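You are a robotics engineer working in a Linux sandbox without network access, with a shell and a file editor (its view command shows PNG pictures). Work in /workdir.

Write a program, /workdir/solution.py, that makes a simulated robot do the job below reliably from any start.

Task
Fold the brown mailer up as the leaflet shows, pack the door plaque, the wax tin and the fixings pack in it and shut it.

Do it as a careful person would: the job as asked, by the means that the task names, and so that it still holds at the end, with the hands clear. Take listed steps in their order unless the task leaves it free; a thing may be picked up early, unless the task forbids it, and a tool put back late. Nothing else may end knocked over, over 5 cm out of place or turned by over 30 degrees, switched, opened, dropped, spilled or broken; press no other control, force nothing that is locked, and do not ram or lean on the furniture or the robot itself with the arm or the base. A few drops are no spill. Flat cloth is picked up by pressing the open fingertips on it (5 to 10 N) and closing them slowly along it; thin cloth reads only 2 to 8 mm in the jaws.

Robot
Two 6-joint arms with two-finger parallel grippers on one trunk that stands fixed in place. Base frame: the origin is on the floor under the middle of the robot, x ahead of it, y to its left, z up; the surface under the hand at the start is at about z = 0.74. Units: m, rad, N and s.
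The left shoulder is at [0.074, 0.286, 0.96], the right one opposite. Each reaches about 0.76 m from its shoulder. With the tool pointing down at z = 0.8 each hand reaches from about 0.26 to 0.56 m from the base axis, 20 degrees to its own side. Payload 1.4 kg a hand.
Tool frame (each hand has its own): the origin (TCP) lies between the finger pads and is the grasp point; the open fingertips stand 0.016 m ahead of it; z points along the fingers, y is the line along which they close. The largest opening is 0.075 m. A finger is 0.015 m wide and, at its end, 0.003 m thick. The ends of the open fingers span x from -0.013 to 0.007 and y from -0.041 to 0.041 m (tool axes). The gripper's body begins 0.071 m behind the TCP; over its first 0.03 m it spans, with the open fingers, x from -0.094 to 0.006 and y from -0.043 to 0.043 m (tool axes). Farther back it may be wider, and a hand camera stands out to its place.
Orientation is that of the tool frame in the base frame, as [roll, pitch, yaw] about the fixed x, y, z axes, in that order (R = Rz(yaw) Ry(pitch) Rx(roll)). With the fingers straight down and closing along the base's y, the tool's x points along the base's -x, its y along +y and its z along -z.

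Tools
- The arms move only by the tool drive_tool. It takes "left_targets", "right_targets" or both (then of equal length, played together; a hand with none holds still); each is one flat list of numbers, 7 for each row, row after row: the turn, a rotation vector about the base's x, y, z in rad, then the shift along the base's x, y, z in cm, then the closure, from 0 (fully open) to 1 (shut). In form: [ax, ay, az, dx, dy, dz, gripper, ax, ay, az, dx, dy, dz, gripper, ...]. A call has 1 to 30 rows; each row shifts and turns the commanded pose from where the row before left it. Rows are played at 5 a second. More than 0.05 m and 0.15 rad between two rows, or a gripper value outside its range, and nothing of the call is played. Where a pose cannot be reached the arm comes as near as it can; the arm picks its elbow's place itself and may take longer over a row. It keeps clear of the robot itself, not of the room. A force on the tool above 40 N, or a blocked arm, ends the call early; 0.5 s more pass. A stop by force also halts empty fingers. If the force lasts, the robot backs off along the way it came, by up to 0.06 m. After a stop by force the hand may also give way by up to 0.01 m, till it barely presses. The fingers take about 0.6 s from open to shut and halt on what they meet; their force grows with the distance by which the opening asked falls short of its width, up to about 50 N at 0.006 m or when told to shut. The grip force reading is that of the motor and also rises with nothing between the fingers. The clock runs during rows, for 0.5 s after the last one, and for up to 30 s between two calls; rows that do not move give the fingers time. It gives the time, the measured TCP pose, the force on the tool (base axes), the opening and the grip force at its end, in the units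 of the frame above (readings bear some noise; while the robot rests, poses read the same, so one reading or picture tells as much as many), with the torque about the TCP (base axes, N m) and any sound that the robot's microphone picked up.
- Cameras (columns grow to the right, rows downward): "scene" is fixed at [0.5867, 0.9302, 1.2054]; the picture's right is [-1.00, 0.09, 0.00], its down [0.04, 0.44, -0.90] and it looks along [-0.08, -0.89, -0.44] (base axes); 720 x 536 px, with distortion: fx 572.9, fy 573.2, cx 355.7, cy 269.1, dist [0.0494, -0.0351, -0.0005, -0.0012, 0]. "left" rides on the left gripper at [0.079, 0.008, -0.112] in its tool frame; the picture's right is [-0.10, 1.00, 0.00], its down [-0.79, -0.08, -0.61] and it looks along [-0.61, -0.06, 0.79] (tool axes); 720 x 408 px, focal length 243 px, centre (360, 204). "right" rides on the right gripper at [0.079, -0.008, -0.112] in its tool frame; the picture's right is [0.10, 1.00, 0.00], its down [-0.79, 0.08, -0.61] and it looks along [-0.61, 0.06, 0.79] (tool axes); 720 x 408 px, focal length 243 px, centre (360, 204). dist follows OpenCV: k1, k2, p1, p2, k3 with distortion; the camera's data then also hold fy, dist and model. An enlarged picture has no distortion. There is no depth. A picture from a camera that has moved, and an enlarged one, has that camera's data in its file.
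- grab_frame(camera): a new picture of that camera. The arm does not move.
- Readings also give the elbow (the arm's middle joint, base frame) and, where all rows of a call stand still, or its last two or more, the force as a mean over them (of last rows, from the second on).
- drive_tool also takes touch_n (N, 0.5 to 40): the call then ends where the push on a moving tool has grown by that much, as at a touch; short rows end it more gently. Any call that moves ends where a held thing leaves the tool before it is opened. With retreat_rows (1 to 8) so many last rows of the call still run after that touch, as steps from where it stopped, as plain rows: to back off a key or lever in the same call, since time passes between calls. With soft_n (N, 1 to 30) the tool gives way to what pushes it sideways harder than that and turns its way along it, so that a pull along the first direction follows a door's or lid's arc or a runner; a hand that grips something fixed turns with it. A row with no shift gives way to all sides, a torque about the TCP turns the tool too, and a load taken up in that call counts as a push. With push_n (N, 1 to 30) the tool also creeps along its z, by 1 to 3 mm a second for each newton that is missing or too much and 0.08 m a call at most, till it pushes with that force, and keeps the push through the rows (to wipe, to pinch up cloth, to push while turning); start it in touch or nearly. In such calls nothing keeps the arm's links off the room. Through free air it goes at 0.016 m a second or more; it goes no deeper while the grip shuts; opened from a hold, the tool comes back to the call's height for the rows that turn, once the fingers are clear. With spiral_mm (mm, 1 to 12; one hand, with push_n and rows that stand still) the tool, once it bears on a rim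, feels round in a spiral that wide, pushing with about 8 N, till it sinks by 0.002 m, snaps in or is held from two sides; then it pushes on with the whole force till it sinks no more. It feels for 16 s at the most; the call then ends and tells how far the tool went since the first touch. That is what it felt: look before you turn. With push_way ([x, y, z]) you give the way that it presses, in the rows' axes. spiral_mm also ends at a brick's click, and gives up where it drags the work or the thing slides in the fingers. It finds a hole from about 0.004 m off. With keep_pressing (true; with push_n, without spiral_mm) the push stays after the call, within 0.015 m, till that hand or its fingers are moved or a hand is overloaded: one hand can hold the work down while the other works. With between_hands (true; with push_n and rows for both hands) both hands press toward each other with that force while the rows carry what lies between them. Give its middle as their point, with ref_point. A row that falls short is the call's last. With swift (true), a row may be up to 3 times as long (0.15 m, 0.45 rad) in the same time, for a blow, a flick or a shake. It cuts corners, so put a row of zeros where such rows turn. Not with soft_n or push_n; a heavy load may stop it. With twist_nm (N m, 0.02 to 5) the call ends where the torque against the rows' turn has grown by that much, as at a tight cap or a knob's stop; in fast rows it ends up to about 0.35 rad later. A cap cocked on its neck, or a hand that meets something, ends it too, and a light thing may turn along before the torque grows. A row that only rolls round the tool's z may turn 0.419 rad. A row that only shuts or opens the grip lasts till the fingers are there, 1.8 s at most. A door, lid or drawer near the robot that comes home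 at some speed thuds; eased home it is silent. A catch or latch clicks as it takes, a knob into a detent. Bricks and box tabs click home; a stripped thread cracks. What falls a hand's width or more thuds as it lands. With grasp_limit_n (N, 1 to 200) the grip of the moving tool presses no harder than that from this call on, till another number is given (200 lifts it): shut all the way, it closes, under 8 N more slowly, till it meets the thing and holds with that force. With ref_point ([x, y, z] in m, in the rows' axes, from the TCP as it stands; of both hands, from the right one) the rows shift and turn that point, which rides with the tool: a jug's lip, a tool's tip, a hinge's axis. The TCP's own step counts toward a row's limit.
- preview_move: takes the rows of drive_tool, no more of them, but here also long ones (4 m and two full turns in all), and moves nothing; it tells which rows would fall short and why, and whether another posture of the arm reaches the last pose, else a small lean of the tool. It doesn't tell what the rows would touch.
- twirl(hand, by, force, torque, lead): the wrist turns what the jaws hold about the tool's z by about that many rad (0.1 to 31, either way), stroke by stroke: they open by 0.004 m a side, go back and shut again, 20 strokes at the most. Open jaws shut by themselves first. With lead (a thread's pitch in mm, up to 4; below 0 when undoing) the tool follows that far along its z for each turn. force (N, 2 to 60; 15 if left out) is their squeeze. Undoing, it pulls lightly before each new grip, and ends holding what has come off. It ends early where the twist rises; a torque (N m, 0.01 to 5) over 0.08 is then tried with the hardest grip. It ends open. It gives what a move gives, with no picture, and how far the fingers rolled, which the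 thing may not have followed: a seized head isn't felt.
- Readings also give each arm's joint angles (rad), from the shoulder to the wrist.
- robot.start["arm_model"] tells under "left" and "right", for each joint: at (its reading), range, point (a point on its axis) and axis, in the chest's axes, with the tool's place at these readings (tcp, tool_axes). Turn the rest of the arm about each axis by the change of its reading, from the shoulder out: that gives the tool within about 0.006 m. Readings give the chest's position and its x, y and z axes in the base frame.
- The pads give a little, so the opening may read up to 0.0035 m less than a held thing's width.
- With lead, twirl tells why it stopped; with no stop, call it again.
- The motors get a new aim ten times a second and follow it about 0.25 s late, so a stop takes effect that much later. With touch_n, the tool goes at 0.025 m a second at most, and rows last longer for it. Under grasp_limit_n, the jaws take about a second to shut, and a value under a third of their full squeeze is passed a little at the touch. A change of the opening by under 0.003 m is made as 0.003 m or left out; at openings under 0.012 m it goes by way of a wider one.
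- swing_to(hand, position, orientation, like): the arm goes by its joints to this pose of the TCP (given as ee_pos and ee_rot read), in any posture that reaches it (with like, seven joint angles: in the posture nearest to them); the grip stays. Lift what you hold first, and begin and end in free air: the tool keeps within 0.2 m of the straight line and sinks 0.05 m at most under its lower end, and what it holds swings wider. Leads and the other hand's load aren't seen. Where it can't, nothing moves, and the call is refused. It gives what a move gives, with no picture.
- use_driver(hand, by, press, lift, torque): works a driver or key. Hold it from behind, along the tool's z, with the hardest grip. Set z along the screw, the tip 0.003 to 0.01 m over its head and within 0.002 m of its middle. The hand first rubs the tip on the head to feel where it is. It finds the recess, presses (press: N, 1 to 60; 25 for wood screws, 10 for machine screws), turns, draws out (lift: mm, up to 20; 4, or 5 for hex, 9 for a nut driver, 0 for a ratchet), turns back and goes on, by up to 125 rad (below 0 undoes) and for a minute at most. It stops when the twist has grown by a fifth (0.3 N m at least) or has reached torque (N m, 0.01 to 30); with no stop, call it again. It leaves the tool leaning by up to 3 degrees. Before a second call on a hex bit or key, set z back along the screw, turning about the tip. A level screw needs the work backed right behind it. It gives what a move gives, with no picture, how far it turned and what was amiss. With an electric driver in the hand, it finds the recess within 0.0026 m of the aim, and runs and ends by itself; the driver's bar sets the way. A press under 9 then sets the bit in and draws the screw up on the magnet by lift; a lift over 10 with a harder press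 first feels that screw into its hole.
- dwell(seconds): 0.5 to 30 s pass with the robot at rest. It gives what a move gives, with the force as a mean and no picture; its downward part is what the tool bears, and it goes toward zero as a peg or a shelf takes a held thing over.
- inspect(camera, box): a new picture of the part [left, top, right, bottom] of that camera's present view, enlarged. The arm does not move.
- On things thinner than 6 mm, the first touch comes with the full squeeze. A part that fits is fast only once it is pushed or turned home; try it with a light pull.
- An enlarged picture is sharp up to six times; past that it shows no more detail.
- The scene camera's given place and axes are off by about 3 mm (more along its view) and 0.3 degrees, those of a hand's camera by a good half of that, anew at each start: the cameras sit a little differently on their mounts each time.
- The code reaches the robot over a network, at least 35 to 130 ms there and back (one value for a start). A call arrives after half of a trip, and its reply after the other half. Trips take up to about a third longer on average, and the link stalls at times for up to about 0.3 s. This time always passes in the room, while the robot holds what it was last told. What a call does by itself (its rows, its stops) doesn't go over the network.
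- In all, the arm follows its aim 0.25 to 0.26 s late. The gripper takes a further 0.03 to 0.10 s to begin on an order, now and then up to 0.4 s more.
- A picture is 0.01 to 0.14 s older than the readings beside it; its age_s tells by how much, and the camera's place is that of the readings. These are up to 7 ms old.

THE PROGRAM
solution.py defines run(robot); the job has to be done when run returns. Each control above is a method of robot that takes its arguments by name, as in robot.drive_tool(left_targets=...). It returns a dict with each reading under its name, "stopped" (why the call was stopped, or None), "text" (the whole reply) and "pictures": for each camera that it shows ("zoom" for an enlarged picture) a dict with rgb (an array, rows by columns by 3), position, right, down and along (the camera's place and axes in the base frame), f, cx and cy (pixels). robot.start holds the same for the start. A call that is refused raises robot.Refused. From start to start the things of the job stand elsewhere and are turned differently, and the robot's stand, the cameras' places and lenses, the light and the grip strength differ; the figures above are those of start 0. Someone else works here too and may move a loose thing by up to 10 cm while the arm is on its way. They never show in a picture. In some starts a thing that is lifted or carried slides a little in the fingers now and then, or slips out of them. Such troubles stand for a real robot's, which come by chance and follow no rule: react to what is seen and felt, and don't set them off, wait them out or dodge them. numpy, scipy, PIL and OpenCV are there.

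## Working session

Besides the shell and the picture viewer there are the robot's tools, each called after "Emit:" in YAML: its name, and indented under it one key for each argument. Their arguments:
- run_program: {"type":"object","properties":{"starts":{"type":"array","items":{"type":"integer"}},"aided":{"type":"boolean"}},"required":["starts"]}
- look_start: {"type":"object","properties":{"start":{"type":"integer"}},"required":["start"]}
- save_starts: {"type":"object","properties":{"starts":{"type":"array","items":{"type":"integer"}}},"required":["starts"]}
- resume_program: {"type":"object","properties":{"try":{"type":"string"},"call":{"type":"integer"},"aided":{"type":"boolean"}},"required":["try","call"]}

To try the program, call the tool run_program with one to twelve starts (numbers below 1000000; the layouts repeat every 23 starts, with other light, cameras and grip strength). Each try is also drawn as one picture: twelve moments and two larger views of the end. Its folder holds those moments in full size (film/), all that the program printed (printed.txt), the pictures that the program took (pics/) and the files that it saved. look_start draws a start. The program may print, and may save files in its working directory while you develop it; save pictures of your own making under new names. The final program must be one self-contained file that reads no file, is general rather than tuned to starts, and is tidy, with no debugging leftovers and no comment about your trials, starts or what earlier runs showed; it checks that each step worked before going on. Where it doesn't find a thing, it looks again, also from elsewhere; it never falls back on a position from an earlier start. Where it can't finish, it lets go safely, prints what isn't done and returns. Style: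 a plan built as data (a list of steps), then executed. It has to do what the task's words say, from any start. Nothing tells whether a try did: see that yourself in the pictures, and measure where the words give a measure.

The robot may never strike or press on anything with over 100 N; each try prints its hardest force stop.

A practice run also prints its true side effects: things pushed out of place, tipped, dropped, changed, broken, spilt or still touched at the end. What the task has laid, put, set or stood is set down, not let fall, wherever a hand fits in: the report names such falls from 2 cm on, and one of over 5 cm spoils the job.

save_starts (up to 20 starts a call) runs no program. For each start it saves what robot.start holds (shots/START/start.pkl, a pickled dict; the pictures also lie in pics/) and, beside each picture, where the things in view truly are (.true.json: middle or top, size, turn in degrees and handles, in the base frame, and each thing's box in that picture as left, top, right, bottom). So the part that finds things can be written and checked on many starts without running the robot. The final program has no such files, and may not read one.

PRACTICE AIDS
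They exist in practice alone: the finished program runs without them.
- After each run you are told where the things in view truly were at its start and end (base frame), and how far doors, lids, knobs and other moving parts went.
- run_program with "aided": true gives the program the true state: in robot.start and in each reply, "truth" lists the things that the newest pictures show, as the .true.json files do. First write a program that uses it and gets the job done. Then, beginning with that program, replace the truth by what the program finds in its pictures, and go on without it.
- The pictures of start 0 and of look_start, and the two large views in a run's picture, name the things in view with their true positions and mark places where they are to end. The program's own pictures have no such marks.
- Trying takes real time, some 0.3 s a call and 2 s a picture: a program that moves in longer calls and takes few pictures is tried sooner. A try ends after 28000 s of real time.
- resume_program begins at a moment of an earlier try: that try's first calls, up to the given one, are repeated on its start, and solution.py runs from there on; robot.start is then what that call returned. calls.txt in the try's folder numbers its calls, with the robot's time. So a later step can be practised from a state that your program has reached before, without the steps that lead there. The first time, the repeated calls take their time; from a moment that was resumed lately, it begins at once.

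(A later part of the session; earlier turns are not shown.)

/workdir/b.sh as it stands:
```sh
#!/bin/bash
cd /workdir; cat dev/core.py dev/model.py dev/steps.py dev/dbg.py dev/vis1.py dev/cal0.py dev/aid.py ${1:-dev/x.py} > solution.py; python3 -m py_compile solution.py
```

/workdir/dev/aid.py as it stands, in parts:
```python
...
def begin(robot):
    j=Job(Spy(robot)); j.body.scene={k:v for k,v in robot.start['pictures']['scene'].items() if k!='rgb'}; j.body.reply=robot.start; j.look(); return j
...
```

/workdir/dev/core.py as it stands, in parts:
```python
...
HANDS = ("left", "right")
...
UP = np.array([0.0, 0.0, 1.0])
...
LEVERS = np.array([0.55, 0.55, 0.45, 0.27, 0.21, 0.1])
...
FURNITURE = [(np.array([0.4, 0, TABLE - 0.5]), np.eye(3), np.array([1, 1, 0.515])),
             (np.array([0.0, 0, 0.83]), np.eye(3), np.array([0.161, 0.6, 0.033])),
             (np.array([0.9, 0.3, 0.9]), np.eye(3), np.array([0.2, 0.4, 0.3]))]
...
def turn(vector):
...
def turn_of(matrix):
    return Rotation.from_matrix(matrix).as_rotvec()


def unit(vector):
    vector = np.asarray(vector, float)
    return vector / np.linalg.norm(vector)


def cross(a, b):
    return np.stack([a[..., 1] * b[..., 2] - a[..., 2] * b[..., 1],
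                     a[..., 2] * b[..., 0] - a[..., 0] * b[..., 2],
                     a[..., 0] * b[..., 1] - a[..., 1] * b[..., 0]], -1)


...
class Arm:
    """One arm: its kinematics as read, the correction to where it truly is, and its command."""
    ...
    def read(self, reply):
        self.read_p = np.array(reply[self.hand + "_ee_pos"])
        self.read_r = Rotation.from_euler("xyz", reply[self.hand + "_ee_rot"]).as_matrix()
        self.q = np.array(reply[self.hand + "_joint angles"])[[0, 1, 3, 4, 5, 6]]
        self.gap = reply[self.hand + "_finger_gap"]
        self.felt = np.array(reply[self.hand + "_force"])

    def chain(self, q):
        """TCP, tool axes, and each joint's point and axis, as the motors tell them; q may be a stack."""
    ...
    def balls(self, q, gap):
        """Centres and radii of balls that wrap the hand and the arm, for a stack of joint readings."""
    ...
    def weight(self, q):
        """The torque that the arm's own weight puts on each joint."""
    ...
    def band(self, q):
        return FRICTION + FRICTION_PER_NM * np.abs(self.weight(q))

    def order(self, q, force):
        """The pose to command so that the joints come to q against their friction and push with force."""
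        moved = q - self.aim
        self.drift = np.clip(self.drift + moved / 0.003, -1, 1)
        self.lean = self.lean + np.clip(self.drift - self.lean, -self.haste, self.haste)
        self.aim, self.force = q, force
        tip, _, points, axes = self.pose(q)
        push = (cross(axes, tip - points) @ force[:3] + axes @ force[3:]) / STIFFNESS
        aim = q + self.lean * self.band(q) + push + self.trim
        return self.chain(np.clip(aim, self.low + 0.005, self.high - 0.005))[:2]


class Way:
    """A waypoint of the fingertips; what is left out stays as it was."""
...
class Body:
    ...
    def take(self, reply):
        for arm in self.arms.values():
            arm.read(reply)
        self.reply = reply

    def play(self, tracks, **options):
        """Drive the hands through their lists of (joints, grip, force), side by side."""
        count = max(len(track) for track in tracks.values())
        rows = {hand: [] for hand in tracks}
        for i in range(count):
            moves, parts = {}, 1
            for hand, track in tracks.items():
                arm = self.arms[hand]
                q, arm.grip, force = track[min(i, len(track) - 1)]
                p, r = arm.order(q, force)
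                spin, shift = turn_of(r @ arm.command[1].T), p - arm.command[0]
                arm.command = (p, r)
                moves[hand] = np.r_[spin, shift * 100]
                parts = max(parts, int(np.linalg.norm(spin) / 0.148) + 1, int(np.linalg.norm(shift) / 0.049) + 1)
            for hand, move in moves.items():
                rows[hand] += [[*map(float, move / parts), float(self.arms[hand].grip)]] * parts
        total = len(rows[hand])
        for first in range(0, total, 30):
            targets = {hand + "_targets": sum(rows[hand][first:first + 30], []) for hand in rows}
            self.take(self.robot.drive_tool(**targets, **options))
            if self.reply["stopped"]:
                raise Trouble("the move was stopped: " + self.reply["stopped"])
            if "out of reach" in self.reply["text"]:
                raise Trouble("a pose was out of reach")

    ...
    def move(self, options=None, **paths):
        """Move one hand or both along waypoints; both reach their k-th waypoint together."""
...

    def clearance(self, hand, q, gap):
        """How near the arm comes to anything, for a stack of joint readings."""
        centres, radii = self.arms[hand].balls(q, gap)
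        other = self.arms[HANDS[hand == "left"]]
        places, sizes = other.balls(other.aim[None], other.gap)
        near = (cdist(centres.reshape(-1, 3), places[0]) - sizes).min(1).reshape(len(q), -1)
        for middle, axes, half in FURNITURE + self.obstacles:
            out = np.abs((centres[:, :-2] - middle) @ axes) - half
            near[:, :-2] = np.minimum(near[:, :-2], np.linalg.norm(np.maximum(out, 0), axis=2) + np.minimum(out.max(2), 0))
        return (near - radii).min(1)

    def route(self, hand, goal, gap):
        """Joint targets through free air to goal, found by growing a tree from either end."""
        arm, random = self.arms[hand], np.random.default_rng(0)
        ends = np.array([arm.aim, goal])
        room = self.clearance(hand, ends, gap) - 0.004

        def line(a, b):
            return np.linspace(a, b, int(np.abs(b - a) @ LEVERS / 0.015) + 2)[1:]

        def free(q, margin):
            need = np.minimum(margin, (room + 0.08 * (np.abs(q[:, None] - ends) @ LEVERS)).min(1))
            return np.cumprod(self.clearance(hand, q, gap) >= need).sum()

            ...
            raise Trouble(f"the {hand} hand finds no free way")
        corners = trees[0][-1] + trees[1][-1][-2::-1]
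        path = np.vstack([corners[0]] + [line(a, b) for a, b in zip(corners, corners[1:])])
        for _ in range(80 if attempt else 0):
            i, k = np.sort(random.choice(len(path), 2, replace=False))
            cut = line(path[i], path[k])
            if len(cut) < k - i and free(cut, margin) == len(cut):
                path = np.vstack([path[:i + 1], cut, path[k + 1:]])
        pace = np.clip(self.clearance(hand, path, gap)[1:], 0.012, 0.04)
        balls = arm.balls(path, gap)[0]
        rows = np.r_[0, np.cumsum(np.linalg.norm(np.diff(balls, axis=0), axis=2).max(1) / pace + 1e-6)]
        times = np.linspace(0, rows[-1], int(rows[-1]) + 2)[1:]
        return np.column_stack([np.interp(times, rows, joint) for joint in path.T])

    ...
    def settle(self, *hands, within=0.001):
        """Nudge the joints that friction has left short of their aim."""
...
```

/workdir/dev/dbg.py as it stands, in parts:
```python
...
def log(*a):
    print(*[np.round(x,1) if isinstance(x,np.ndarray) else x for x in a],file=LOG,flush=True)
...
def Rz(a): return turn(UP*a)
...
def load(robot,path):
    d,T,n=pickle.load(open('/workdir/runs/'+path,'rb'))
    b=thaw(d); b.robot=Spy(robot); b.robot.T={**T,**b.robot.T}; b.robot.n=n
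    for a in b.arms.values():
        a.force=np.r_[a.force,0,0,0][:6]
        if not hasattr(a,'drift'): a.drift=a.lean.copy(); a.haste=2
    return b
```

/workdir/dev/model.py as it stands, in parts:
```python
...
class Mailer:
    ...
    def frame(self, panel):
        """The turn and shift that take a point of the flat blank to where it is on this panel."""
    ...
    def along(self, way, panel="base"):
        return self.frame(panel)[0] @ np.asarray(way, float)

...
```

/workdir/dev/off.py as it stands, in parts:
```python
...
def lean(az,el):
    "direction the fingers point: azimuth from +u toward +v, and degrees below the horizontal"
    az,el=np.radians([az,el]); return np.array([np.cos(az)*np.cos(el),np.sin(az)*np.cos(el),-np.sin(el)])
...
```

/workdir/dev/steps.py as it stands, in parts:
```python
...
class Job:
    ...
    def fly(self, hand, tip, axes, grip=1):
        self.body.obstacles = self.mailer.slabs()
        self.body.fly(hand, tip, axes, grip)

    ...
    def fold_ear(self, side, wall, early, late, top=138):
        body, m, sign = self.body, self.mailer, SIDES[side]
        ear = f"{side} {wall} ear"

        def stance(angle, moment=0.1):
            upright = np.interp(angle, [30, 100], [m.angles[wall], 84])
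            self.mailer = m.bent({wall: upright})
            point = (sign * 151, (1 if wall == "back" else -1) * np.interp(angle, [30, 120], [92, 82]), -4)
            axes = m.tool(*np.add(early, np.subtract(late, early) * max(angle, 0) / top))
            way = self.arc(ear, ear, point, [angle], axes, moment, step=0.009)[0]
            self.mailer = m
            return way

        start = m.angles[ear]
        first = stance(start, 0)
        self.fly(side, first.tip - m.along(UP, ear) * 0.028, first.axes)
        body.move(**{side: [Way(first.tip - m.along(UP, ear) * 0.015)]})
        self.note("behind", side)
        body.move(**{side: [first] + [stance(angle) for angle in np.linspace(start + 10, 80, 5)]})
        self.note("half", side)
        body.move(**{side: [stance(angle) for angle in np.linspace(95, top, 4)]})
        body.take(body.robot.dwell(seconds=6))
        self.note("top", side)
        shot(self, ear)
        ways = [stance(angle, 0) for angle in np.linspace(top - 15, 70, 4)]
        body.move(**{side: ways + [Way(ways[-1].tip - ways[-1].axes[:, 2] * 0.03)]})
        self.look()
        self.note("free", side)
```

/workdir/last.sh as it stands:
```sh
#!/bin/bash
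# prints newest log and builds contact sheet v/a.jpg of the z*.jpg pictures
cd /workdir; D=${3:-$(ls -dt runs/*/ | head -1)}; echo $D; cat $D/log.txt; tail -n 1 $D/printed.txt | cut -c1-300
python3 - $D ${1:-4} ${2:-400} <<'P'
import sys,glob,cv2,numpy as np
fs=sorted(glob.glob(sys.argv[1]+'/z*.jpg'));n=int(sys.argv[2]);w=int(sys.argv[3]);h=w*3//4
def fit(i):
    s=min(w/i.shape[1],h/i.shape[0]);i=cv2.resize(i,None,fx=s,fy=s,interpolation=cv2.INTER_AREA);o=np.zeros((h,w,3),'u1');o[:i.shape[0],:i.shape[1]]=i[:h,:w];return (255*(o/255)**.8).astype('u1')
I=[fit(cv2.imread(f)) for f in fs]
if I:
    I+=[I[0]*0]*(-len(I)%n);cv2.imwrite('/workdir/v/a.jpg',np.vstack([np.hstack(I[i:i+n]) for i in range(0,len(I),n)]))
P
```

View /workdir/v/a.jpg

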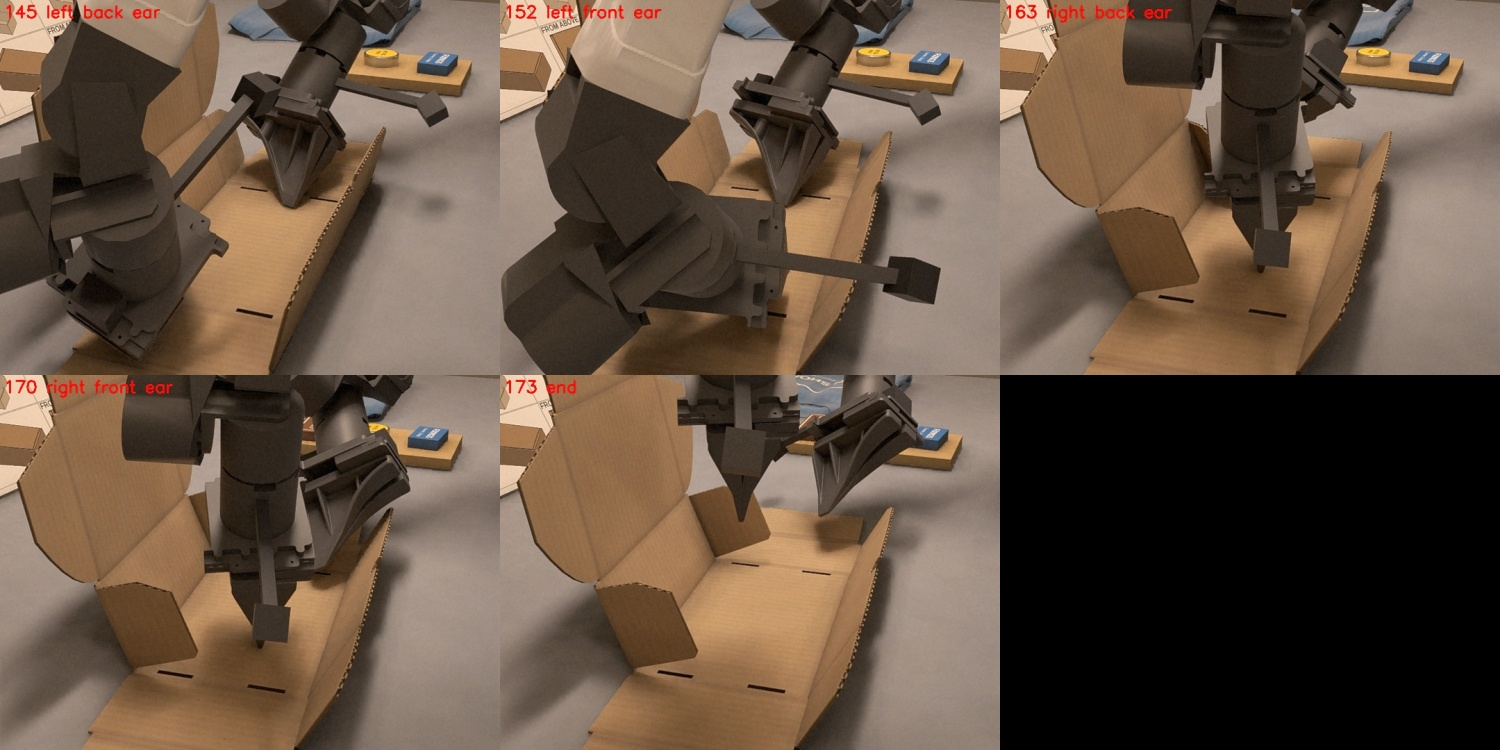

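```bash
cd /workdir && python3 - <<'E'
s=open('dev/core.py').read()
a=s.index('    def clearance'); b=s.index('    def route')
s=s[:a]+'''    def clearance(self, hand, q, gap):
        """How near the arm comes to the other arm and to each block, for a stack of joint readings."""
        centres, radii = self.arms[hand].balls(q, gap)
        other = self.arms[HANDS[hand == "left"]]
        places, sizes = other.balls(other.aim[None], other.gap)
        near = [((cdist(centres.reshape(-1, 3), places[0]) - sizes).min(1).reshape(len(q), -1) - radii).min(1)]
        for middle, axes, half in FURNITURE + self.obstacles:
            out = np.abs((centres[:, :-2] - middle) @ axes) - half
            near.append((np.linalg.norm(np.maximum(out, 0), axis=2) + np.minimum(out.max(2), 0) - radii[:-2]).min(1))
        return np.column_stack(near)

'''+s[b:]
s=s.replace('''            need = np.minimum(margin, (room + 0.08 * (np.abs(q[:, None] - ends) @ LEVERS)).min(1))
            return np.cumprod(self.clearance(hand, q, gap) >= need).sum()''','''            need = np.minimum(margin, (room + 0.08 * (np.abs(q[:, None] - ends) @ LEVERS)[..., None]).min(1))
            return np.cumprod((self.clearance(hand, q, gap) >= need).all(1)).sum()''')
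s=s.replace('pace = np.clip(self.clearance(hand, path, gap)[1:], 0.012, 0.04)','pace = np.clip(self.clearance(hand, path, gap)[1:].min(1), 0.012, 0.04)')
s=s.replace('''        return self.chain(np.clip(aim, self.low + 0.005, self.high - 0.005))[:2]''','''        self.sent = np.clip(aim, self.low + 0.005, self.high - 0.005)
        return self.chain(self.sent)[:2]''')
s=s.replace('''            self.take(self.robot.drive_tool(**targets, **options))
''','''            self.take(self.robot.drive_tool(**targets, **options))
            if first + 30 >= total: record(self, tracks)
''')
open('dev/core.py','w').write(s)
E
cat >> dev/dbg.py <<'E'
REC=[]
def record(b,tracks):
    for h in tracks:
        a=b.arms[h]; REC.append(dict(h=h,n=b.robot.n,sent=a.sent,q=a.q,aim=a.aim,lean=a.lean.copy(),force=a.force,trim=a.trim.copy(),w=a.weight(a.q),band=a.band(a.q),rows=len(tracks[h])))
    pickle.dump(REC,open('rec.pkl','wb'))
E
python3 - <<'E'
s=open('/workdir/dev/steps.py').read()
s=s.replace('''        self.fly(side, first.tip - m.along(UP, ear) * 0.028, first.axes)
        body.move(**{side: [Way(first.tip - m.along(UP, ear) * 0.015)]})
''','''        behind = -unit(m.along(UP, ear) * [1, 1, 0])
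        self.fly(side, first.tip + behind * 0.036 + UP * 0.008, first.axes)
        body.move(**{side: [Way(first.tip + behind * 0.015)]})
        body.settle(side, within=0.002)
''')
open('/workdir/dev/steps.py','w').write(s)
E
./b.sh
```

```text
(no output)
```

Emit:
resume_program:
  try: "047_start8"
  call: 132
  aided: true

```text
start 8: the program crashed; ended at 424 s after 39 calls; force stops 0; side effects: mailer is still touched; picture: runs/049_start8/film.png
truly, at the start (base frame, m): brown mailer middle [0.376, 0.112, 0.741], turned -59.0 degrees; door plaque middle [0.474, -0.234, 0.765], turned 93.0 degrees; brown mailer inside top [0.38, 0.114, 0.743], turned -59.0 degrees; wax tin middle [0.394, -0.234, 0.765], turned 90.0 degrees; fixings pack middle [0.314, -0.234, 0.765], turned 85.0 degrees; order board middle [0.394, -0.234, 0.748], turned 90.0 degrees; brown mailer front wall middle [0.288, 0.059, 0.741], turned to 0.0 degrees (shut 90.0, open 0.0); brown mailer right front ear middle [0.359, -0.056, 0.741], turned to -0.0 degrees (shut 90.0, open 0.0); brown mailer left front ear middle [0.22, 0.175, 0.741], turned to -0.0 degrees (shut 90.0, open 0.0); brown mailer right outer wall middle [0.451, -0.012, 0.741], turned to 0.0 degrees (shut 90.0, open 0.0); brown mailer back wall middle [0.465, 0.165, 0.741], turned to -0.0 degrees (shut 90.0, open 0.0); brown mailer left outer wall middle [0.301, 0.236, 0.741], turned to 0.0 degrees (shut 90.0, open 0.0); brown mailer right wall top middle [0.472, -0.046, 0.741], turned to 0.0 degrees (shut 90.0, open 0.0); brown mailer left wall top middle [0.281, 0.27, 0.741], turned to 0.0 degrees (shut 90.0, open 0.0); brown mailer right back ear middle [0.533, 0.049, 0.741], turned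 to 0.0 degrees (shut 90.0, open 0.0); brown mailer right inner wall middle [0.492, -0.08, 0.741], turned to 0.0 degrees (shut 90.0, open 0.0)
truly, at the end (base frame, m): brown mailer middle [0.381, 0.31, 0.741], turned -88.0 degrees; door plaque middle [0.474, -0.234, 0.765], turned 93.0 degrees; brown mailer inside top [0.385, 0.31, 0.743], turned -88.0 degrees; wax tin middle [0.394, -0.234, 0.765], turned 90.0 degrees; fixings pack middle [0.314, -0.234, 0.765], turned 85.0 degrees; brown mailer right front ear middle [0.309, 0.172, 0.775], turned to 0.0 degrees (shut 90.0, open 0.0); brown mailer left front ear middle [0.329, 0.412, 0.784], turned to 92.1 degrees (shut 90.0, open 0.0); brown mailer front wall middle [0.304, 0.307, 0.776], turned to 72.4 degrees (shut 90.0, open 0.0); brown mailer left back ear middle [0.43, 0.422, 0.786], turned to 81.0 degrees (shut 90.0, open 0.0); brown mailer left outer wall middle [0.376, 0.455, 0.742], turned to 0.1 degrees (shut 90.0, open 0.0); brown mailer back wall middle [0.462, 0.313, 0.775], turned to 66.7 degrees (shut 90.0, open 0.0); brown mailer right outer wall middle [0.387, 0.165, 0.742], turned to 0.0 degrees (shut 90.0, open 0.0); brown mailer left wall top middle [0.375, 0.495, 0.742], turned to -0.0 degrees (shut 90.0, open 0.0); brown mailer right wall top middle [0.388, 0.125, 0.742], turned to -0.0 degrees (shut 90.0, open 0.0); brown mailer right inner wall middle [0.389, 0.086, 0.742], turned to -0.0 degrees (shut 90.0, open 0.0); brown mailer right back ear middle [0.438, 0.202, 0.786], turned to 79.9 degrees (shut 90.0, open 0.0)
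truly, parts that move: brown mailer front wall turns from 90 (shut) to 0 (open) degrees: 0 at the start, 0 to 78.4 on the way, 72.4 at the end; brown mailer right front ear turns from 90 (shut) to 0 (open) degrees: -0 at the start, -0 to -0 on the way, 0 at the end; brown mailer left front ear turns from 90 (shut) to 0 (open) degrees: -0 at the start, -0 to 156.3 on the way, 92.1 at the end; brown mailer right outer wall turns from 90 (shut) to 0 (open) degrees: 0 at the start, 0 to 0 on the way, 0 at the end; brown mailer back wall turns from 90 (shut) to 0 (open) degrees: -0 at the start, -0 to 77.4 on the way, 66.7 at the end; brown mailer left outer wall turns from 90 (shut) to 0 (open) degrees: 0 at the start, 0 to 0.1 on the way, 0.1 at the end; brown mailer right wall top turns from 90 (shut) to 0 (open) degrees: 0 at the start, 0 to 0 on the way, -0 at the end; brown mailer left wall top turns from 90 (shut) to 0 (open) degrees: 0 at the start, 0 to 0 on the way, -0 at the end
Traceback (most recent call last):
  File "solution.py", line 897, in run
    j.fold_ear('right','front',(172,29,-45),(195,28,-58))
    ~~~~~~~~~~^^^^^^^^^^^^^^^^^^^^^^^^^^^^^^^^^^^^^^^^^^^
  File "solution.py", line 718, in fold_ear
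    self.fly(side, first.tip + behind * 0.036 + UP * 0.008, first.axes)
    ~~~~~~~~^^^^^^^^^^^^^^^^^^^^^^^^^^^^^^^^^^^^^^^^^^^^^^^^^^^^^^^^^^^
  File "solution.py", line 455, in fly
    self.body.fly(hand, tip, axes, grip)
    ~~~~~~~~~~~~~^^^^^^^^^^^^^^^^^^^^^^^
  File "solution.py", line 334, in fly
    self.play({hand: [(q, grip, np.zeros(6)) for q in path]})
    ~~~~~~~~~^^^^^^^^^^^^^^^^^^^^^^^^^^^^^^^^^^^^^^^^^^^^^^^^
  File "solution.py", line 238, in play
    raise Trouble("a pose was out of reach")
<run_path>.Trouble: a pose was out of reach
```

```bash
cd /workdir && ./last.sh 3 500; cat > an11.py <<'E'
import pickle,sys,glob,numpy as np
np.set_printoptions(suppress=True,linewidth=200)
f=sorted(glob.glob('runs/*/rec.pkl'))[-1]
for r in pickle.load(open(f,'rb')):
    if np.abs(r['force']).max()<1e-6: print(r['h'][0],r['n'],r['rows'],'off',np.round((r['sent']-r['q'])*1000).astype(int),'lean',np.round(r['lean']*r['band']*1000).astype(int),'w',np.round(r['w'],1)[1:5])
E
python3 an11.py
```

```text
runs/049_start8/
#136 t324 hold R[73,-14,-8] e[3,-9,-10] F[4,-2,20] | front=77 back=75 RBE=-1 | 381,310,-87.9  MISS 9
#142 t336 behind L[-153,94,24] e[-3,1,1] F[1,-1,1] | front=77 back=75 RBE=-1 LBE=6 | 381,310,-87.9  
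#143 t339 half L[-111,17,26] e[5,-8,0] F[-2,1,0] | front=77 back=77 RBE=-1 LBE=92 | 381,310,-87.9  
#145 t348 top L[-73,37,19] e[0,3,0] F[-1,0,-1] | front=77 back=73 RBE=-1 LBE=138 | 381,310,-87.9  
#147 t351 free L[-143,23,46] e[0,1,-5] F[-1,1,-1] | front=77 RBE=-1 LBE=81 | 381,310,-87.9  
#151 t366 behind L[-150,-91,23] e[1,0,-1] F[-1,0,0] | front=77 back=73 RBE=-1 | 381,310,-87.9  
#152 t369 half L[-113,-24,26] e[3,1,0] F[-3,0,-1] | front=78 back=73 RBE=-1 LFE=85 LBE=81 | 381,310,-87.9  
#154 t378 top L[-69,-41,20] e[4,-7,1] F[-2,1,-1] | front=72 back=73 RBE=-1 LFE=156 LBE=81 | 381,310,-87.9  
#156 t381 free L[-152,-36,42] e[-3,1,-1] F[2,-1,2] | front=72 back=73 RBE=-1 LFE=92 LBE=81 | 381,310,-87.9  
SAVED 157
#159 t393 hold L[-42,-14,3] e[-2,-4,1] F[0,-1,26] | front=72 back=73 RBE=-1 LFE=92 LBE=81 | 381,310,-87.9  
#165 t405 behind R[150,95,26] e[-1,1,3] F[2,-2,1] | front=72 back=73 RBE=3 LFE=92 LBE=81 | 381,310,-87.9  
#166 t408 half R[109,16,25] e[-7,-9,-1] F[1,0,-1] | front=72 back=73 RBE=87 LFE=92 LBE=81 | 381,310,-87.9  
#168 t417 top R[68,40,30] e[-6,5,11] F[2,-2,1] | front=72 back=68 RBE=138 LFE=92 LBE=81 | 381,310,-87.9  
#170 t420 free R[152,26,38] e[2,-2,-5] F[-1,1,-1] | front=72 back=67 RBE=80 LFE=92 LBE=81 | 381,310,-87.9  
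   !#171 right hand out of reach, approached as far as the arm can: row 9 (row 9: the arm would meet the robot's body; short by 0.009 m and 0.035 rad) ['right hand out of reach, approached as far as the arm can'] None
<run_path>.Trouble: a pose was out of reach
l 133 6 off [-11   3 -11  22   7 -11] lean [ -4  14 -13  13  15 -13] w [4.1 4.7 0.3 0.1]
r 134 26 off [-7 22  8 18 -7 14] lean [-4 24 13 13 -2 13] w [11.9  5.1  1.2  0.1]
r 135 1 off [ -7 -23 -20  21 -16   7] lean [ -4 -24 -13  13 -15  13] w [11.9  5.1  1.2  0.1]
l 138 18 off [  5  -4  59 -30 -21  19] lean [  2  25 -13  13 -15  13] w [12.4  4.5 -0.3  0.3]
l 139 2 off [ -3 -54  60 -43  17  -5] lean [ -4 -25  12 -13  15 -13] w [12.1  4.3 -0.3  0.3]
l 140 1 off [ -3 -58  54 -33  14  21] lean [ -4 -25  12 -13  15  13] w [12.   4.3 -0.3  0.3]
l 141 1 off [ -3 -42  29   0   7  13] lean [ -4 -25  12  13  15  13] w [12.   4.3 -0.3  0.3]
l 142 1 off [ -1   5   9  12 -20  -6] lean [ -4  25 -12  13 -15 -13] w [12.   4.3 -0.3  0.3]
l 147 11 off [ -5 -37  -5  18  16 -10] lean [ -4 -23 -12  13  15 -13] w [10.4  3.7 -0.3  0.3]
l 148 20 off [-11  17   7  14   9 -12] lean [ -4  21  10  13  13 -13] w [ 8.9  2.2 -1.   0.2]
l 149 2 off [  4   9  13 -29 -20  23] lean [  4  21 -10 -13 -15  13] w [ 9.2  2.4 -0.9  0.2]
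l 150 1 off [  4 -31  28 -35 -19  17] lean [  4 -21  10 -13 -15  13] w [ 9.2  2.4 -0.9  0.2]
l 151 1 off [  4 -34  26 -29 -15   9] lean [  4 -21  10 -13 -15  13] w [ 9.1  2.3 -0.9  0.2]
l 156 11 off [ -2  19   2  14   9 -13] lean [ -4  22 -11  13  15 -13] w [10.1  3.2 -0.8  0.3]
r 157 12 off [ -7 -26  14  16 -19 -11] lean [ -4 -22  13  13 -15 -13] w [9.9 4.9 1.2 0.1]
l 158 15 off [ 7 11 -8  9 15 14] lean [  4  18 -12  13  15  13] w [7.  3.5 0.2 0.2]
r 161 23 off [  5  18   1  32 -19 -29] lean [  4  25   4  13 -15 -13] w [12.2  5.   1.2  0.2]
r 162 2 off [  2 -39   6 -29  13   9] lean [  4 -24  13 -13  15  13] w [11.8  4.6  1.1  0.2]
r 163 1 off [ -1 -34 -20  -5   4  -4] lean [ -4 -24 -13 -13  15  13] w [11.8  4.7  1.2  0.2]
r 164 1 off [  4  14 -27  27 -24 -19] lean [  4  24 -13  13 -15 -13] w [11.9  4.7  1.2  0.2]
r 165 1 off [  4  17 -25  30 -23 -10] lean [  4  24 -13  13 -15 -13] w [11.9  4.7  1.2  0.2]
r 170 11 off [ -5 -29   8 -10 -18 -15] lean [ -4 -22  12  -8 -15 -13] w [10.3  4.4  1.3  0.1]
r 171 13 off [-10   7  21  -6  34  40] lean [  1 -20  11 -13 -15  13] w [8.4 3.5 1.4 0.1]
```

```bash
cd /workdir && cat > an12.py <<'E'
import pickle,glob,numpy as np
exec(open('dev/core.py').read())
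np.set_printoptions(suppress=True,linewidth=200)
for f in sorted(glob.glob('runs/04*/state*.pkl')):
    d,T,n=pickle.load(open(f,'rb'))
    for h,a in d[2]['body'][2]['arms'].items():
        A=Arm.__new__(Arm); A.__dict__.update(a[2]); A.skews=cross(np.eye(3),A.axes[:,None])
        p,r=A.chain(A.q)[:2]; print(f[5:],h[0],np.round((A.read_p-p)*1000,1),np.round(turn_of(A.read_r@r.T)*1000),np.round(A.q,2))
print(A.low,A.high,A.points,A.axes)
E
python3 an12.py; grep -n "" runs/049_start8/calls.txt | tail -3 | cut -c1-300
```

```text
043_start8/state126.pkl l [-0.4 -0.1 -0.2] [-1.  2.  1.] [-0.06 -0.17  1.83  0.81  1.28 -0.32]
043_start8/state126.pkl r [0.1 0.6 0. ] [1. 0. 1.] [ 0.79  0.61  2.39 -0.79  1.19 -1.89]
044_start8/state110.pkl l [-0.4 -0.  -0.1] [-1.  1. -1.] [-0.1   0.04  1.63  0.86  1.14 -0.43]
044_start8/state110.pkl r [ 0.1 -0.3 -0.4] [-1.  0. -0.] [ 0.82  0.62  2.4  -0.85  1.3  -1.78]
044_start8/state77.pkl l [-0.2  0.4  0.2] [-0.  0.  1.] [-0.39  1.19  0.5   1.53  1.49 -0.88]
044_start8/state77.pkl r [ 0.3 -0.5 -0.8] [-1.  2. -1.] [ 0.9   0.96  1.88 -0.65  1.35 -1.74]
044_start8/state99.pkl l [-0.   0.2 -0.2] [-2.  1.  0.] [-0.34  1.09  0.93  1.52  0.73 -0.76]
044_start8/state99.pkl r [-0.2 -0.3 -0.5] [-1.  1.  1.] [ 0.87  0.74  2.18 -0.82  1.33 -1.74]
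046_start8/state111.pkl l [-0.   0.1  0.2] [-0.  2.  0.] [-0.1   0.03  1.63  0.85  1.14 -0.43]
046_start8/state111.pkl r [-0.2 -0.2 -0.5] [-1.  1. -1.] [ 0.82  0.62  2.4  -0.85  1.3  -1.79]
046_start8/state126.pkl l [-0.4  0.  -0.4] [ 1.  1. -1.] [ 0.29  0.28  1.98  0.76  1.55 -0.16]
046_start8/state126.pkl r [-0.3 -0.2 -0.6] [-2.  3. -1.] [ 0.54  0.61  2.16 -0.56  1.    1.13]
047_start8/state132.pkl l [-0.2 -0.1  0.3] [ 0. -1. -1.] [-0.38 -0.12  2.47  0.68  1.25 -1.95]
047_start8/state132.pkl r [-0.2  0.3 -0.5] [-1.  1.  0.] [ 0.25 -0.08  1.84  1.14  1.59 -0.  ]
047_start8/state151.pkl l [-0.1  0.3  0.1] [ 1.  0. -1.] [-0.89  1.11  1.26  1.49  0.76 -0.79]
047_start8/state151.pkl r [-0.3  0.4 -0.2] [-0.  0.  1.] [ 0.91  0.96  1.49 -0.16  1.3   1.31]
048_start8/state154.pkl l [ 0.1 -0.1 -0. ] [-1. -1. -1.] [-0.89  1.08  1.35  1.43  0.68 -1.1 ]
048_start8/state154.pkl r [-0.1  0.  -0.1] [-1.  1. -0.] [ 0.76  0.7   1.79 -0.18  1.21  1.21]
048_start8/state173.pkl l [-0.1 -0.  -0.2] [-0.  0. -1.] [-0.39  0.22  1.99  0.92  1.12 -1.52]
048_start8/state173.pkl r [ 0.3  0.2 -0.1] [-1.  2.  0.] [ 0.83  0.78  1.94 -0.47  0.8  -1.47]
049_start8/state157.pkl l [-0.4  0.4  0.1] [-1.  1.  1.] [-0.89  1.07  1.37  1.42  0.68 -1.11]
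049_start8/state157.pkl r [ 0.3  0.3 -0.1] [ 1. -1. -1.] [ 0.78  0.68  1.83 -0.2   1.22  1.22]
[-2.58309 -1.53589  0.03491 -1.53589  0.03491 -2.05949] [3.01942 2.05949 3.05433 1.53589 3.10669 2.05949] [[ 0.0599 -0.3001  0.9191]
 [ 0.0798 -0.2977  0.96  ]
 [ 0.1666 -0.2872  1.2091]
 [ 0.4164 -0.257   1.1913]
 [ 0.4558 -0.2522  1.1173]
 [ 0.4166 -0.2566  1.082 ]] [[ 0.          0.          1.        ]
 [-0.11999689  0.99277427  0.        ]
 [-0.11999689  0.99277427  0.        ]
 [-0.11999689  0.99277427  0.        ]
 [-0.99277248 -0.11999667 -0.00189995]
 [ 0.00060002  0.01130041 -0.99993597]]
169:169 417.4 s inspect
170:170 420.3 s drive_tool
171:171 423.5 s drive_tool
```

```bash
cd /workdir && cat > dev/e9.py <<'E'
def run(robot):
    j=begin(robot); b=j.body; rg=np.random.default_rng(1); D=[]
    for k in range(9):
        for h,s in(('left',1),('right',-1)):
            a=b.arms[h]; a.haste=2
            dip=[90,70,50,30,30,45,60,25,80][k]; az=rg.uniform(-.7,.7); r=[.3,.36,.45,.55,.63,.58,.42,.5,.46][k]
            z=Rz(az)@np.array([np.cos(np.radians(dip)),0,-np.sin(np.radians(dip))]); R=turn(z*rg.uniform(-1.3,1.3))@frame(z,[-.3,0,-1] if dip<70 else [-1,0,0])
            try: j.fly(h,np.array([.06+r*.96,s*(.3-r*.22),1.0+.03*(r>.5)]),R)
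            except Trouble as e: log(k,h,e); return
            a.haste=0; a.lean*=0
        S={h:rg.choice([-1,1],6) for h in HANDS}
        for sg in(1,-1,1):
            b.play({h:[(b.arms[h].aim+sg*S[h]*.02*i*np.array([.6,.8,.8,1.2,1.2,1.2]),1,np.zeros(6)) for i in range(1,6)] for h in HANDS})
            q1={h:b.arms[h].q for h in HANDS}
            b.take(b.robot.dwell(seconds=1.5))
            for h in HANDS: a=b.arms[h]; D.append((h,k,sg*S[h],a.sent,q1[h],a.q,a.weight(a.q),a.felt))
        pickle.dump(D,open('D.pkl','wb'))
E
./b.sh dev/e9.py
```

```text
(no output)
```

Emit:
run_program:
  starts: [8,13,2]
  aided: true

```text
start 8: the program ran to its end; ended at 152 s after 72 calls; force stops 0; side effects: none; picture: runs/050_start8/film.png
truly, at the start (base frame, m): brown mailer middle [0.376, 0.112, 0.741], turned -59.0 degrees; door plaque middle [0.474, -0.234, 0.765], turned 93.0 degrees; brown mailer inside top [0.38, 0.114, 0.743], turned -59.0 degrees; wax tin middle [0.394, -0.234, 0.765], turned 90.0 degrees; fixings pack middle [0.314, -0.234, 0.765], turned 85.0 degrees; order board middle [0.394, -0.234, 0.748], turned 90.0 degrees; brown mailer front wall middle [0.288, 0.059, 0.741], turned to 0.0 degrees (shut 90.0, open 0.0); brown mailer right front ear middle [0.359, -0.056, 0.741], turned to -0.0 degrees (shut 90.0, open 0.0); brown mailer left front ear middle [0.22, 0.175, 0.741], turned to -0.0 degrees (shut 90.0, open 0.0); brown mailer right outer wall middle [0.451, -0.012, 0.741], turned to 0.0 degrees (shut 90.0, open 0.0); brown mailer back wall middle [0.465, 0.165, 0.741], turned to -0.0 degrees (shut 90.0, open 0.0); brown mailer left outer wall middle [0.301, 0.236, 0.741], turned to 0.0 degrees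 (shut 90.0, open 0.0); brown mailer right wall top middle [0.472, -0.046, 0.741], turned to 0.0 degrees (shut 90.0, open 0.0); brown mailer left wall top middle [0.281, 0.27, 0.741], turned to 0.0 degrees (shut 90.0, open 0.0); brown mailer right back ear middle [0.533, 0.049, 0.741], turned to 0.0 degrees (shut 90.0, open 0.0); brown mailer right inner wall middle [0.492, -0.08, 0.741], turned to 0.0 degrees (shut 90.0, open 0.0)
truly, at the end (base frame, m): brown mailer middle [0.376, 0.112, 0.741], turned -59.0 degrees; door plaque middle [0.474, -0.234, 0.765], turned 93.0 degrees; brown mailer inside top [0.38, 0.114, 0.743], turned -59.0 degrees; wax tin middle [0.394, -0.234, 0.765], turned 90.0 degrees; fixings pack middle [0.314, -0.234, 0.765], turned 85.0 degrees; brown mailer lid middle [0.551, 0.218, 0.741], turned to 0.0 degrees (shut 90.0, open 0.0); brown mailer back wall middle [0.465, 0.165, 0.741], turned to -0.0 degrees (shut 90.0, open 0.0); brown mailer right lid wing middle [0.616, 0.111, 0.741], turned to 0.0 degrees (shut 90.0, open 0.0); brown mailer right back ear middle [0.533, 0.049, 0.741], turned to 0.0 degrees (shut 90.0, open 0.0); brown mailer tuck flap middle [0.635, 0.268, 0.741], turned to -0.0 degrees (shut 90.0, open 0.0); brown mailer left lid wing middle [0.488, 0.325, 0.741], turned to 0.0 degrees (shut 90.0, open 0.0); brown mailer left back ear middle [0.394, 0.28, 0.741], turned to 0.0 degrees (shut 90.0, open 0.0); brown mailer right outer wall middle [0.451, -0.012, 0.741], turned to 0.0 degrees (shut 90.0, open 0.0); order board middle [0.394, -0.234, 0.748], turned 90.0 degrees; brown mailer right wall top middle [0.472, -0.046, 0.741], turned to 0.0 degrees (shut 90.0, open 0.0); brown mailer left outer wall middle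 [0.301, 0.236, 0.741], turned to 0.0 degrees (shut 90.0, open 0.0)
truly, parts that move: brown mailer front wall turns from 90 (shut) to 0 (open) degrees: 0 at the start, 0 to 0 on the way, 0 at the end; brown mailer right front ear turns from 90 (shut) to 0 (open) degrees: -0 at the start, -0 to -0 on the way, -0 at the end; brown mailer left front ear turns from 90 (shut) to 0 (open) degrees: -0 at the start, -0 to -0 on the way, -0 at the end; brown mailer right outer wall turns from 90 (shut) to 0 (open) degrees: 0 at the start, 0 to 0 on the way, 0 at the end; brown mailer back wall turns from 90 (shut) to 0 (open) degrees: -0 at the start, -0 to -0 on the way, -0 at the end; brown mailer left outer wall turns from 90 (shut) to 0 (open) degrees: 0 at the start, 0 to 0 on the way, 0 at the end; brown mailer right wall top turns from 90 (shut) to 0 (open) degrees: 0 at the start, 0 to 0 on the way, 0 at the end; brown mailer left wall top turns from 90 (shut) to 0 (open) degrees: 0 at the start, 0 to 0 on the way, 0 at the end

start 13: the program ran to its end; ended at 146 s after 72 calls; force stops 0; side effects: none; picture: runs/050_start13/film.png
truly, at the start (base frame, m): brown mailer middle [0.406, 0.168, 0.741], turned -61.0 degrees; door plaque middle [0.515, -0.184, 0.765], turned 91.0 degrees; brown mailer inside top [0.41, 0.17, 0.743], turned -61.0 degrees; wax tin middle [0.435, -0.181, 0.765], turned 88.0 degrees; fixings pack middle [0.355, -0.178, 0.765], turned 83.0 degrees; order board middle [0.435, -0.181, 0.748], turned 88.0 degrees; brown mailer front wall middle [0.316, 0.119, 0.741], turned to 0.0 degrees (shut 90.0, open 0.0); brown mailer left front ear middle [0.252, 0.238, 0.741], turned to -0.0 degrees (shut 90.0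, open 0.0); brown mailer left outer wall middle [0.336, 0.295, 0.741], turned to 0.0 degrees (shut 90.0, open 0.0); brown mailer back wall middle [0.497, 0.218, 0.741], turned to -0.0 degrees (shut 90.0, open 0.0); brown mailer left wall top middle [0.317, 0.33, 0.741], turned to 0.0 degrees (shut 90.0, open 0.0); brown mailer right front ear middle [0.382, 0.001, 0.741], turned to -0.0 degrees (shut 90.0, open 0.0); brown mailer right outer wall middle [0.476, 0.041, 0.741], turned to 0.0 degrees (shut 90.0, open 0.0); brown mailer left back ear middle [0.43, 0.335, 0.741], turned to 0.0 degrees (shut 90.0, open 0.0); brown mailer left inner wall middle [0.298, 0.365, 0.741], turned to 0.0 degrees (shut 90.0, open 0.0); brown mailer right wall top middle [0.495, 0.006, 0.741], turned to 0.0 degrees (shut 90.0, open 0.0)
truly, at the end (base frame, m): brown mailer middle [0.406, 0.168, 0.741], turned -61.0 degrees; door plaque middle [0.515, -0.184, 0.765], turned 91.0 degrees; brown mailer inside top [0.41, 0.17, 0.743], turned -61.0 degrees; wax tin middle [0.435, -0.181, 0.765], turned 88.0 degrees; fixings pack middle [0.355, -0.178, 0.765], turned 83.0 degrees; brown mailer back wall middle [0.497, 0.218, 0.741], turned to -0.0 degrees (shut 90.0, open 0.0); brown mailer right back ear middle [0.56, 0.098, 0.741], turned to 0.0 degrees (shut 90.0, open 0.0); brown mailer lid middle [0.585, 0.266, 0.741], turned to 0.0 degrees (shut 90.0, open 0.0); brown mailer right lid wing middle [0.646, 0.157, 0.741], turned to 0.0 degrees (shut 90.0, open 0.0); brown mailer right outer wall middle [0.476, 0.041, 0.741], turned to 0.0 degrees (shut 90.0, open 0.0); brown mailer right wall top middle [0.495, 0.006, 0.741], turned to 0.0 degrees (shut 90.0, open 0.0); order board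 middle [0.435, -0.181, 0.748], turned 88.0 degrees; brown mailer left back ear middle [0.43, 0.335, 0.741], turned to 0.0 degrees (shut 90.0, open 0.0); brown mailer tuck flap middle [0.671, 0.313, 0.741], turned to -0.0 degrees (shut 90.0, open 0.0); brown mailer left lid wing middle [0.526, 0.376, 0.741], turned to 0.0 degrees (shut 90.0, open 0.0); brown mailer right inner wall middle [0.514, -0.028, 0.741], turned to 0.0 degrees (shut 90.0, open 0.0)
truly, parts that move: brown mailer front wall turns from 90 (shut) to 0 (open) degrees: 0 at the start, 0 to 0 on the way, 0 at the end; brown mailer left front ear turns from 90 (shut) to 0 (open) degrees: -0 at the start, -0 to -0 on the way, -0 at the end; brown mailer left outer wall turns from 90 (shut) to 0 (open) degrees: 0 at the start, 0 to 0 on the way, 0 at the end; brown mailer back wall turns from 90 (shut) to 0 (open) degrees: -0 at the start, -0 to -0 on the way, -0 at the end; brown mailer left wall top turns from 90 (shut) to 0 (open) degrees: 0 at the start, 0 to 0 on the way, 0 at the end; brown mailer right front ear turns from 90 (shut) to 0 (open) degrees: -0 at the start, -0 to -0 on the way, -0 at the end; brown mailer right outer wall turns from 90 (shut) to 0 (open) degrees: 0 at the start, 0 to 0 on the way, 0 at the end; brown mailer left back ear turns from 90 (shut) to 0 (open) degrees: 0 at the start, 0 to 0 on the way, 0 at the end

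start 2: the program ran to its end; ended at 147 s after 72 calls; force stops 0; side effects: none; picture: runs/050_start2/film.png
truly, at the start (base frame, m): brown mailer middle [0.346, 0.243, 0.741], turned -84.0 degrees; door plaque middle [0.288, -0.084, 0.765], turned -102.0 degrees; brown mailer inside top [0.35, 0.243, 0.743], turned -84.0 degrees; wax tin middle [0.365, -0.105, 0.765], turned -105.0 degrees; fixings pack middle [0.442, -0.126, 0.765], turned -110.0 degrees; order board middle [0.365, -0.105, 0.748], turned -105.0 degrees; brown mailer right inner wall middle [0.37, 0.02, 0.741], turned to 0.0 degrees (shut 90.0, open 0.0); brown mailer right wall top middle [0.366, 0.059, 0.741], turned to 0.0 degrees (shut 90.0, open 0.0); brown mailer right outer wall middle [0.361, 0.099, 0.741], turned to 0.0 degrees (shut 90.0, open 0.0); brown mailer front wall middle [0.244, 0.232, 0.741], turned to 0.0 degrees (shut 90.0, open 0.0); brown mailer right front ear middle [0.259, 0.098, 0.741], turned to -0.0 degrees (shut 90.0, open 0.0); brown mailer back wall middle [0.448, 0.254, 0.741], turned to -0.0 degrees (shut 90.0, open 0.0); brown mailer left front ear middle [0.23, 0.366, 0.741], turned to -0.0 degrees (shut 90.0, open 0.0); brown mailer left outer wall middle [0.33, 0.387, 0.741], turned to 0.0 degrees (shut 90.0, open 0.0); brown mailer right back ear middle [0.461, 0.12, 0.741], turned to 0.0 degrees (shut 90.0, open 0.0); brown mailer left wall top middle [0.326, 0.427, 0.741], turned to 0.0 degrees (shut 90.0, open 0.0)
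truly, at the end (base frame, m): brown mailer middle [0.346, 0.243, 0.741], turned -84.0 degrees; door plaque middle [0.288, -0.084, 0.765], turned -102.0 degrees; brown mailer inside top [0.35, 0.243, 0.743], turned -84.0 degrees; wax tin middle [0.365, -0.105, 0.765], turned -105.0 degrees; fixings pack middle [0.442, -0.126, 0.765], turned -110.0 degrees; brown mailer right lid wing middle [0.563, 0.141, 0.741], turned to 0.0 degrees (shut 90.0, open 0.0); brown mailer lid middle [0.549, 0.265, 0.741], turned to 0.0 degrees (shut 90.0, open 0.0); brown mailer right back ear middle [0.461, 0.12, 0.741], turned to 0.0 degrees (shut 90.0, open 0.0); brown mailer back wall middle [0.448, 0.254, 0.741], turned to -0.0 degrees (shut 90.0, open 0.0); brown mailer tuck flap middle [0.646, 0.276, 0.741], turned to -0.0 degrees (shut 90.0, open 0.0); brown mailer right outer wall middle [0.361, 0.099, 0.741], turned to 0.0 degrees (shut 90.0, open 0.0); brown mailer right wall top middle [0.366, 0.059, 0.741], turned to 0.0 degrees (shut 90.0, open 0.0); brown mailer left lid wing middle [0.536, 0.389, 0.741], turned to 0.0 degrees (shut 90.0, open 0.0); brown mailer right inner wall middle [0.37, 0.02, 0.741], turned to 0.0 degrees (shut 90.0, open 0.0); blue t-shirt middle [0.61, -0.407, 0.751], its own corners (two of the hem, then the upper outer ends) [[0.565, -0.249, 0.749], [0.657, -0.249, 0.75], [0.71, -0.352, 0.75], [0.509, -0.352, 0.75]], the middle of its top edge [0.61, -0.224, 0.742], 29% lying open; brown mailer left back ear middle [0.432, 0.388, 0.741], turned to 0.0 degrees (shut 90.0, open 0.0)
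truly, parts that move: brown mailer right inner wall turns from 90 (shut) to 0 (open) degrees: 0 at the start, 0 to 0 on the way, 0 at the end; brown mailer right wall top turns from 90 (shut) to 0 (open) degrees: 0 at the start, 0 to 0 on the way, 0 at the end; brown mailer right outer wall turns from 90 (shut) to 0 (open) degrees: 0 at the start, 0 to 0 on the way, 0 at the end; brown mailer front wall turns from 90 (shut) to 0 (open) degrees: 0 at the start, 0 to 0 on the way, 0 at the end; brown mailer right front ear turns from 90 (shut) to 0 (open) degrees: -0 at the start, -0 to -0 on the way, -0 at the end; brown mailer back wall turns from 90 (shut) to 0 (open) degrees: -0 at the start, -0 to -0 on the way, -0 at the end; brown mailer left front ear turns from 90 (shut) to 0 (open) degrees: -0 at the start, -0 to -0 on the way, -0 at the end; brown mailer left outer wall turns from 90 (shut) to 0 (open) degrees: 0 at the start, 0 to 0 on the way, 0 at the end
```

```bash
cd /workdir && cat > an13.py <<'E'
import pickle,sys,glob,numpy as np
np.set_printoptions(suppress=True,linewidth=200)
K=np.array([80,80,80,10,10,10.])
for f in sorted(glob.glob('runs/*/D.pkl'))[-3:]:
    D=pickle.load(open(f,'rb')); print(f,len(D))
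    for h in('left','right'):
        R=[d for d in D if d[0]==h]; S,sent,q1,q,w=[np.array([d[i] for d in R]) for i in(2,3,4,5,6)]
        out=[]
        for i in range(6):
            y=(sent-q)[:,i]*1000; A=np.c_[S[:,i],S[:,i]*abs(w[:,i]),w[:,i]] if i not in(0,5) else S[:,i:i+1]
            c=np.linalg.lstsq(A,y,rcond=None)[0]; out.append(f"{np.round(c,1)} r{np.std(y-A@c):.1f} l{np.mean((q-q1)[:,i]*S[:,i])*1000:.1f}")
        print(' ',h[0],' | '.join(out))
E
python3 an13.py; cat runs/050*/log.txt
```

```text
runs/050_start13/D.pkl 54
  l [4.2] r1.5 l0.2 | [10.1  0.9 -0.1] r5.2 l1.4 | [ 7.2  0.6 -0.3] r9.2 l1.9 | [ 7.   4.8 -1.4] r6.3 l4.4 | [ 12.1   2.8 -13.4] r2.1 l4.3 | [10.7] r2.1 l4.1
  r [6.1] r1.1 l0.4 | [15.4  0.3 -0.1] r5.4 l1.0 | [21.8 -1.6 -0.8] r9.3 l0.4 | [6.7 8.4 1.7] r8.4 l4.0 | [10.5 18.7 -6.1] r2.2 l3.9 | [8.9] r2.4 l4.1
runs/050_start2/D.pkl 54
  l [6.2] r1.8 l0.4 | [2.5 2.  0.1] r5.0 l0.4 | [24.3 -2.6 -0.9] r12.7 l1.6 | [ 6.8  8.4 -0.6] r6.6 l4.3 | [ 11.5  -1.7 -25.7] r2.2 l5.0 | [9.1] r2.6 l4.5
  r [4.2] r2.2 l0.5 | [ 4.5  1.8 -0.2] r3.7 l0.7 | [-21.3   5.9  -0.9] r7.7 l2.1 | [8.  6.6 2.2] r4.3 l4.3 | [  8.5  24.4 -10.5] r2.2 l3.7 | [9.7] r2.3 l4.5
runs/050_start8/D.pkl 54
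  l [5.7] r2.7 l0.7 | [5.3 1.7 0.4] r7.1 l1.1 | [-13.7   3.9  -1.8] r15.7 l1.1 | [11.3  4.   2.1] r9.2 l5.0 | [10.2  5.2 -4.7] r3.1 l4.7 | [8.2] r3.1 l4.9
  r [3.7] r2.4 l0.4 | [ 7.5  1.3 -0.1] r6.8 l0.7 | [10.6  0.8 -1.1] r11.8 l0.9 | [7.6 8.7 1. ] r7.0 l4.3 | [11.1 19.7 -5.3] r3.0 l4.1 | [9.8] r2.9 l4.3
```

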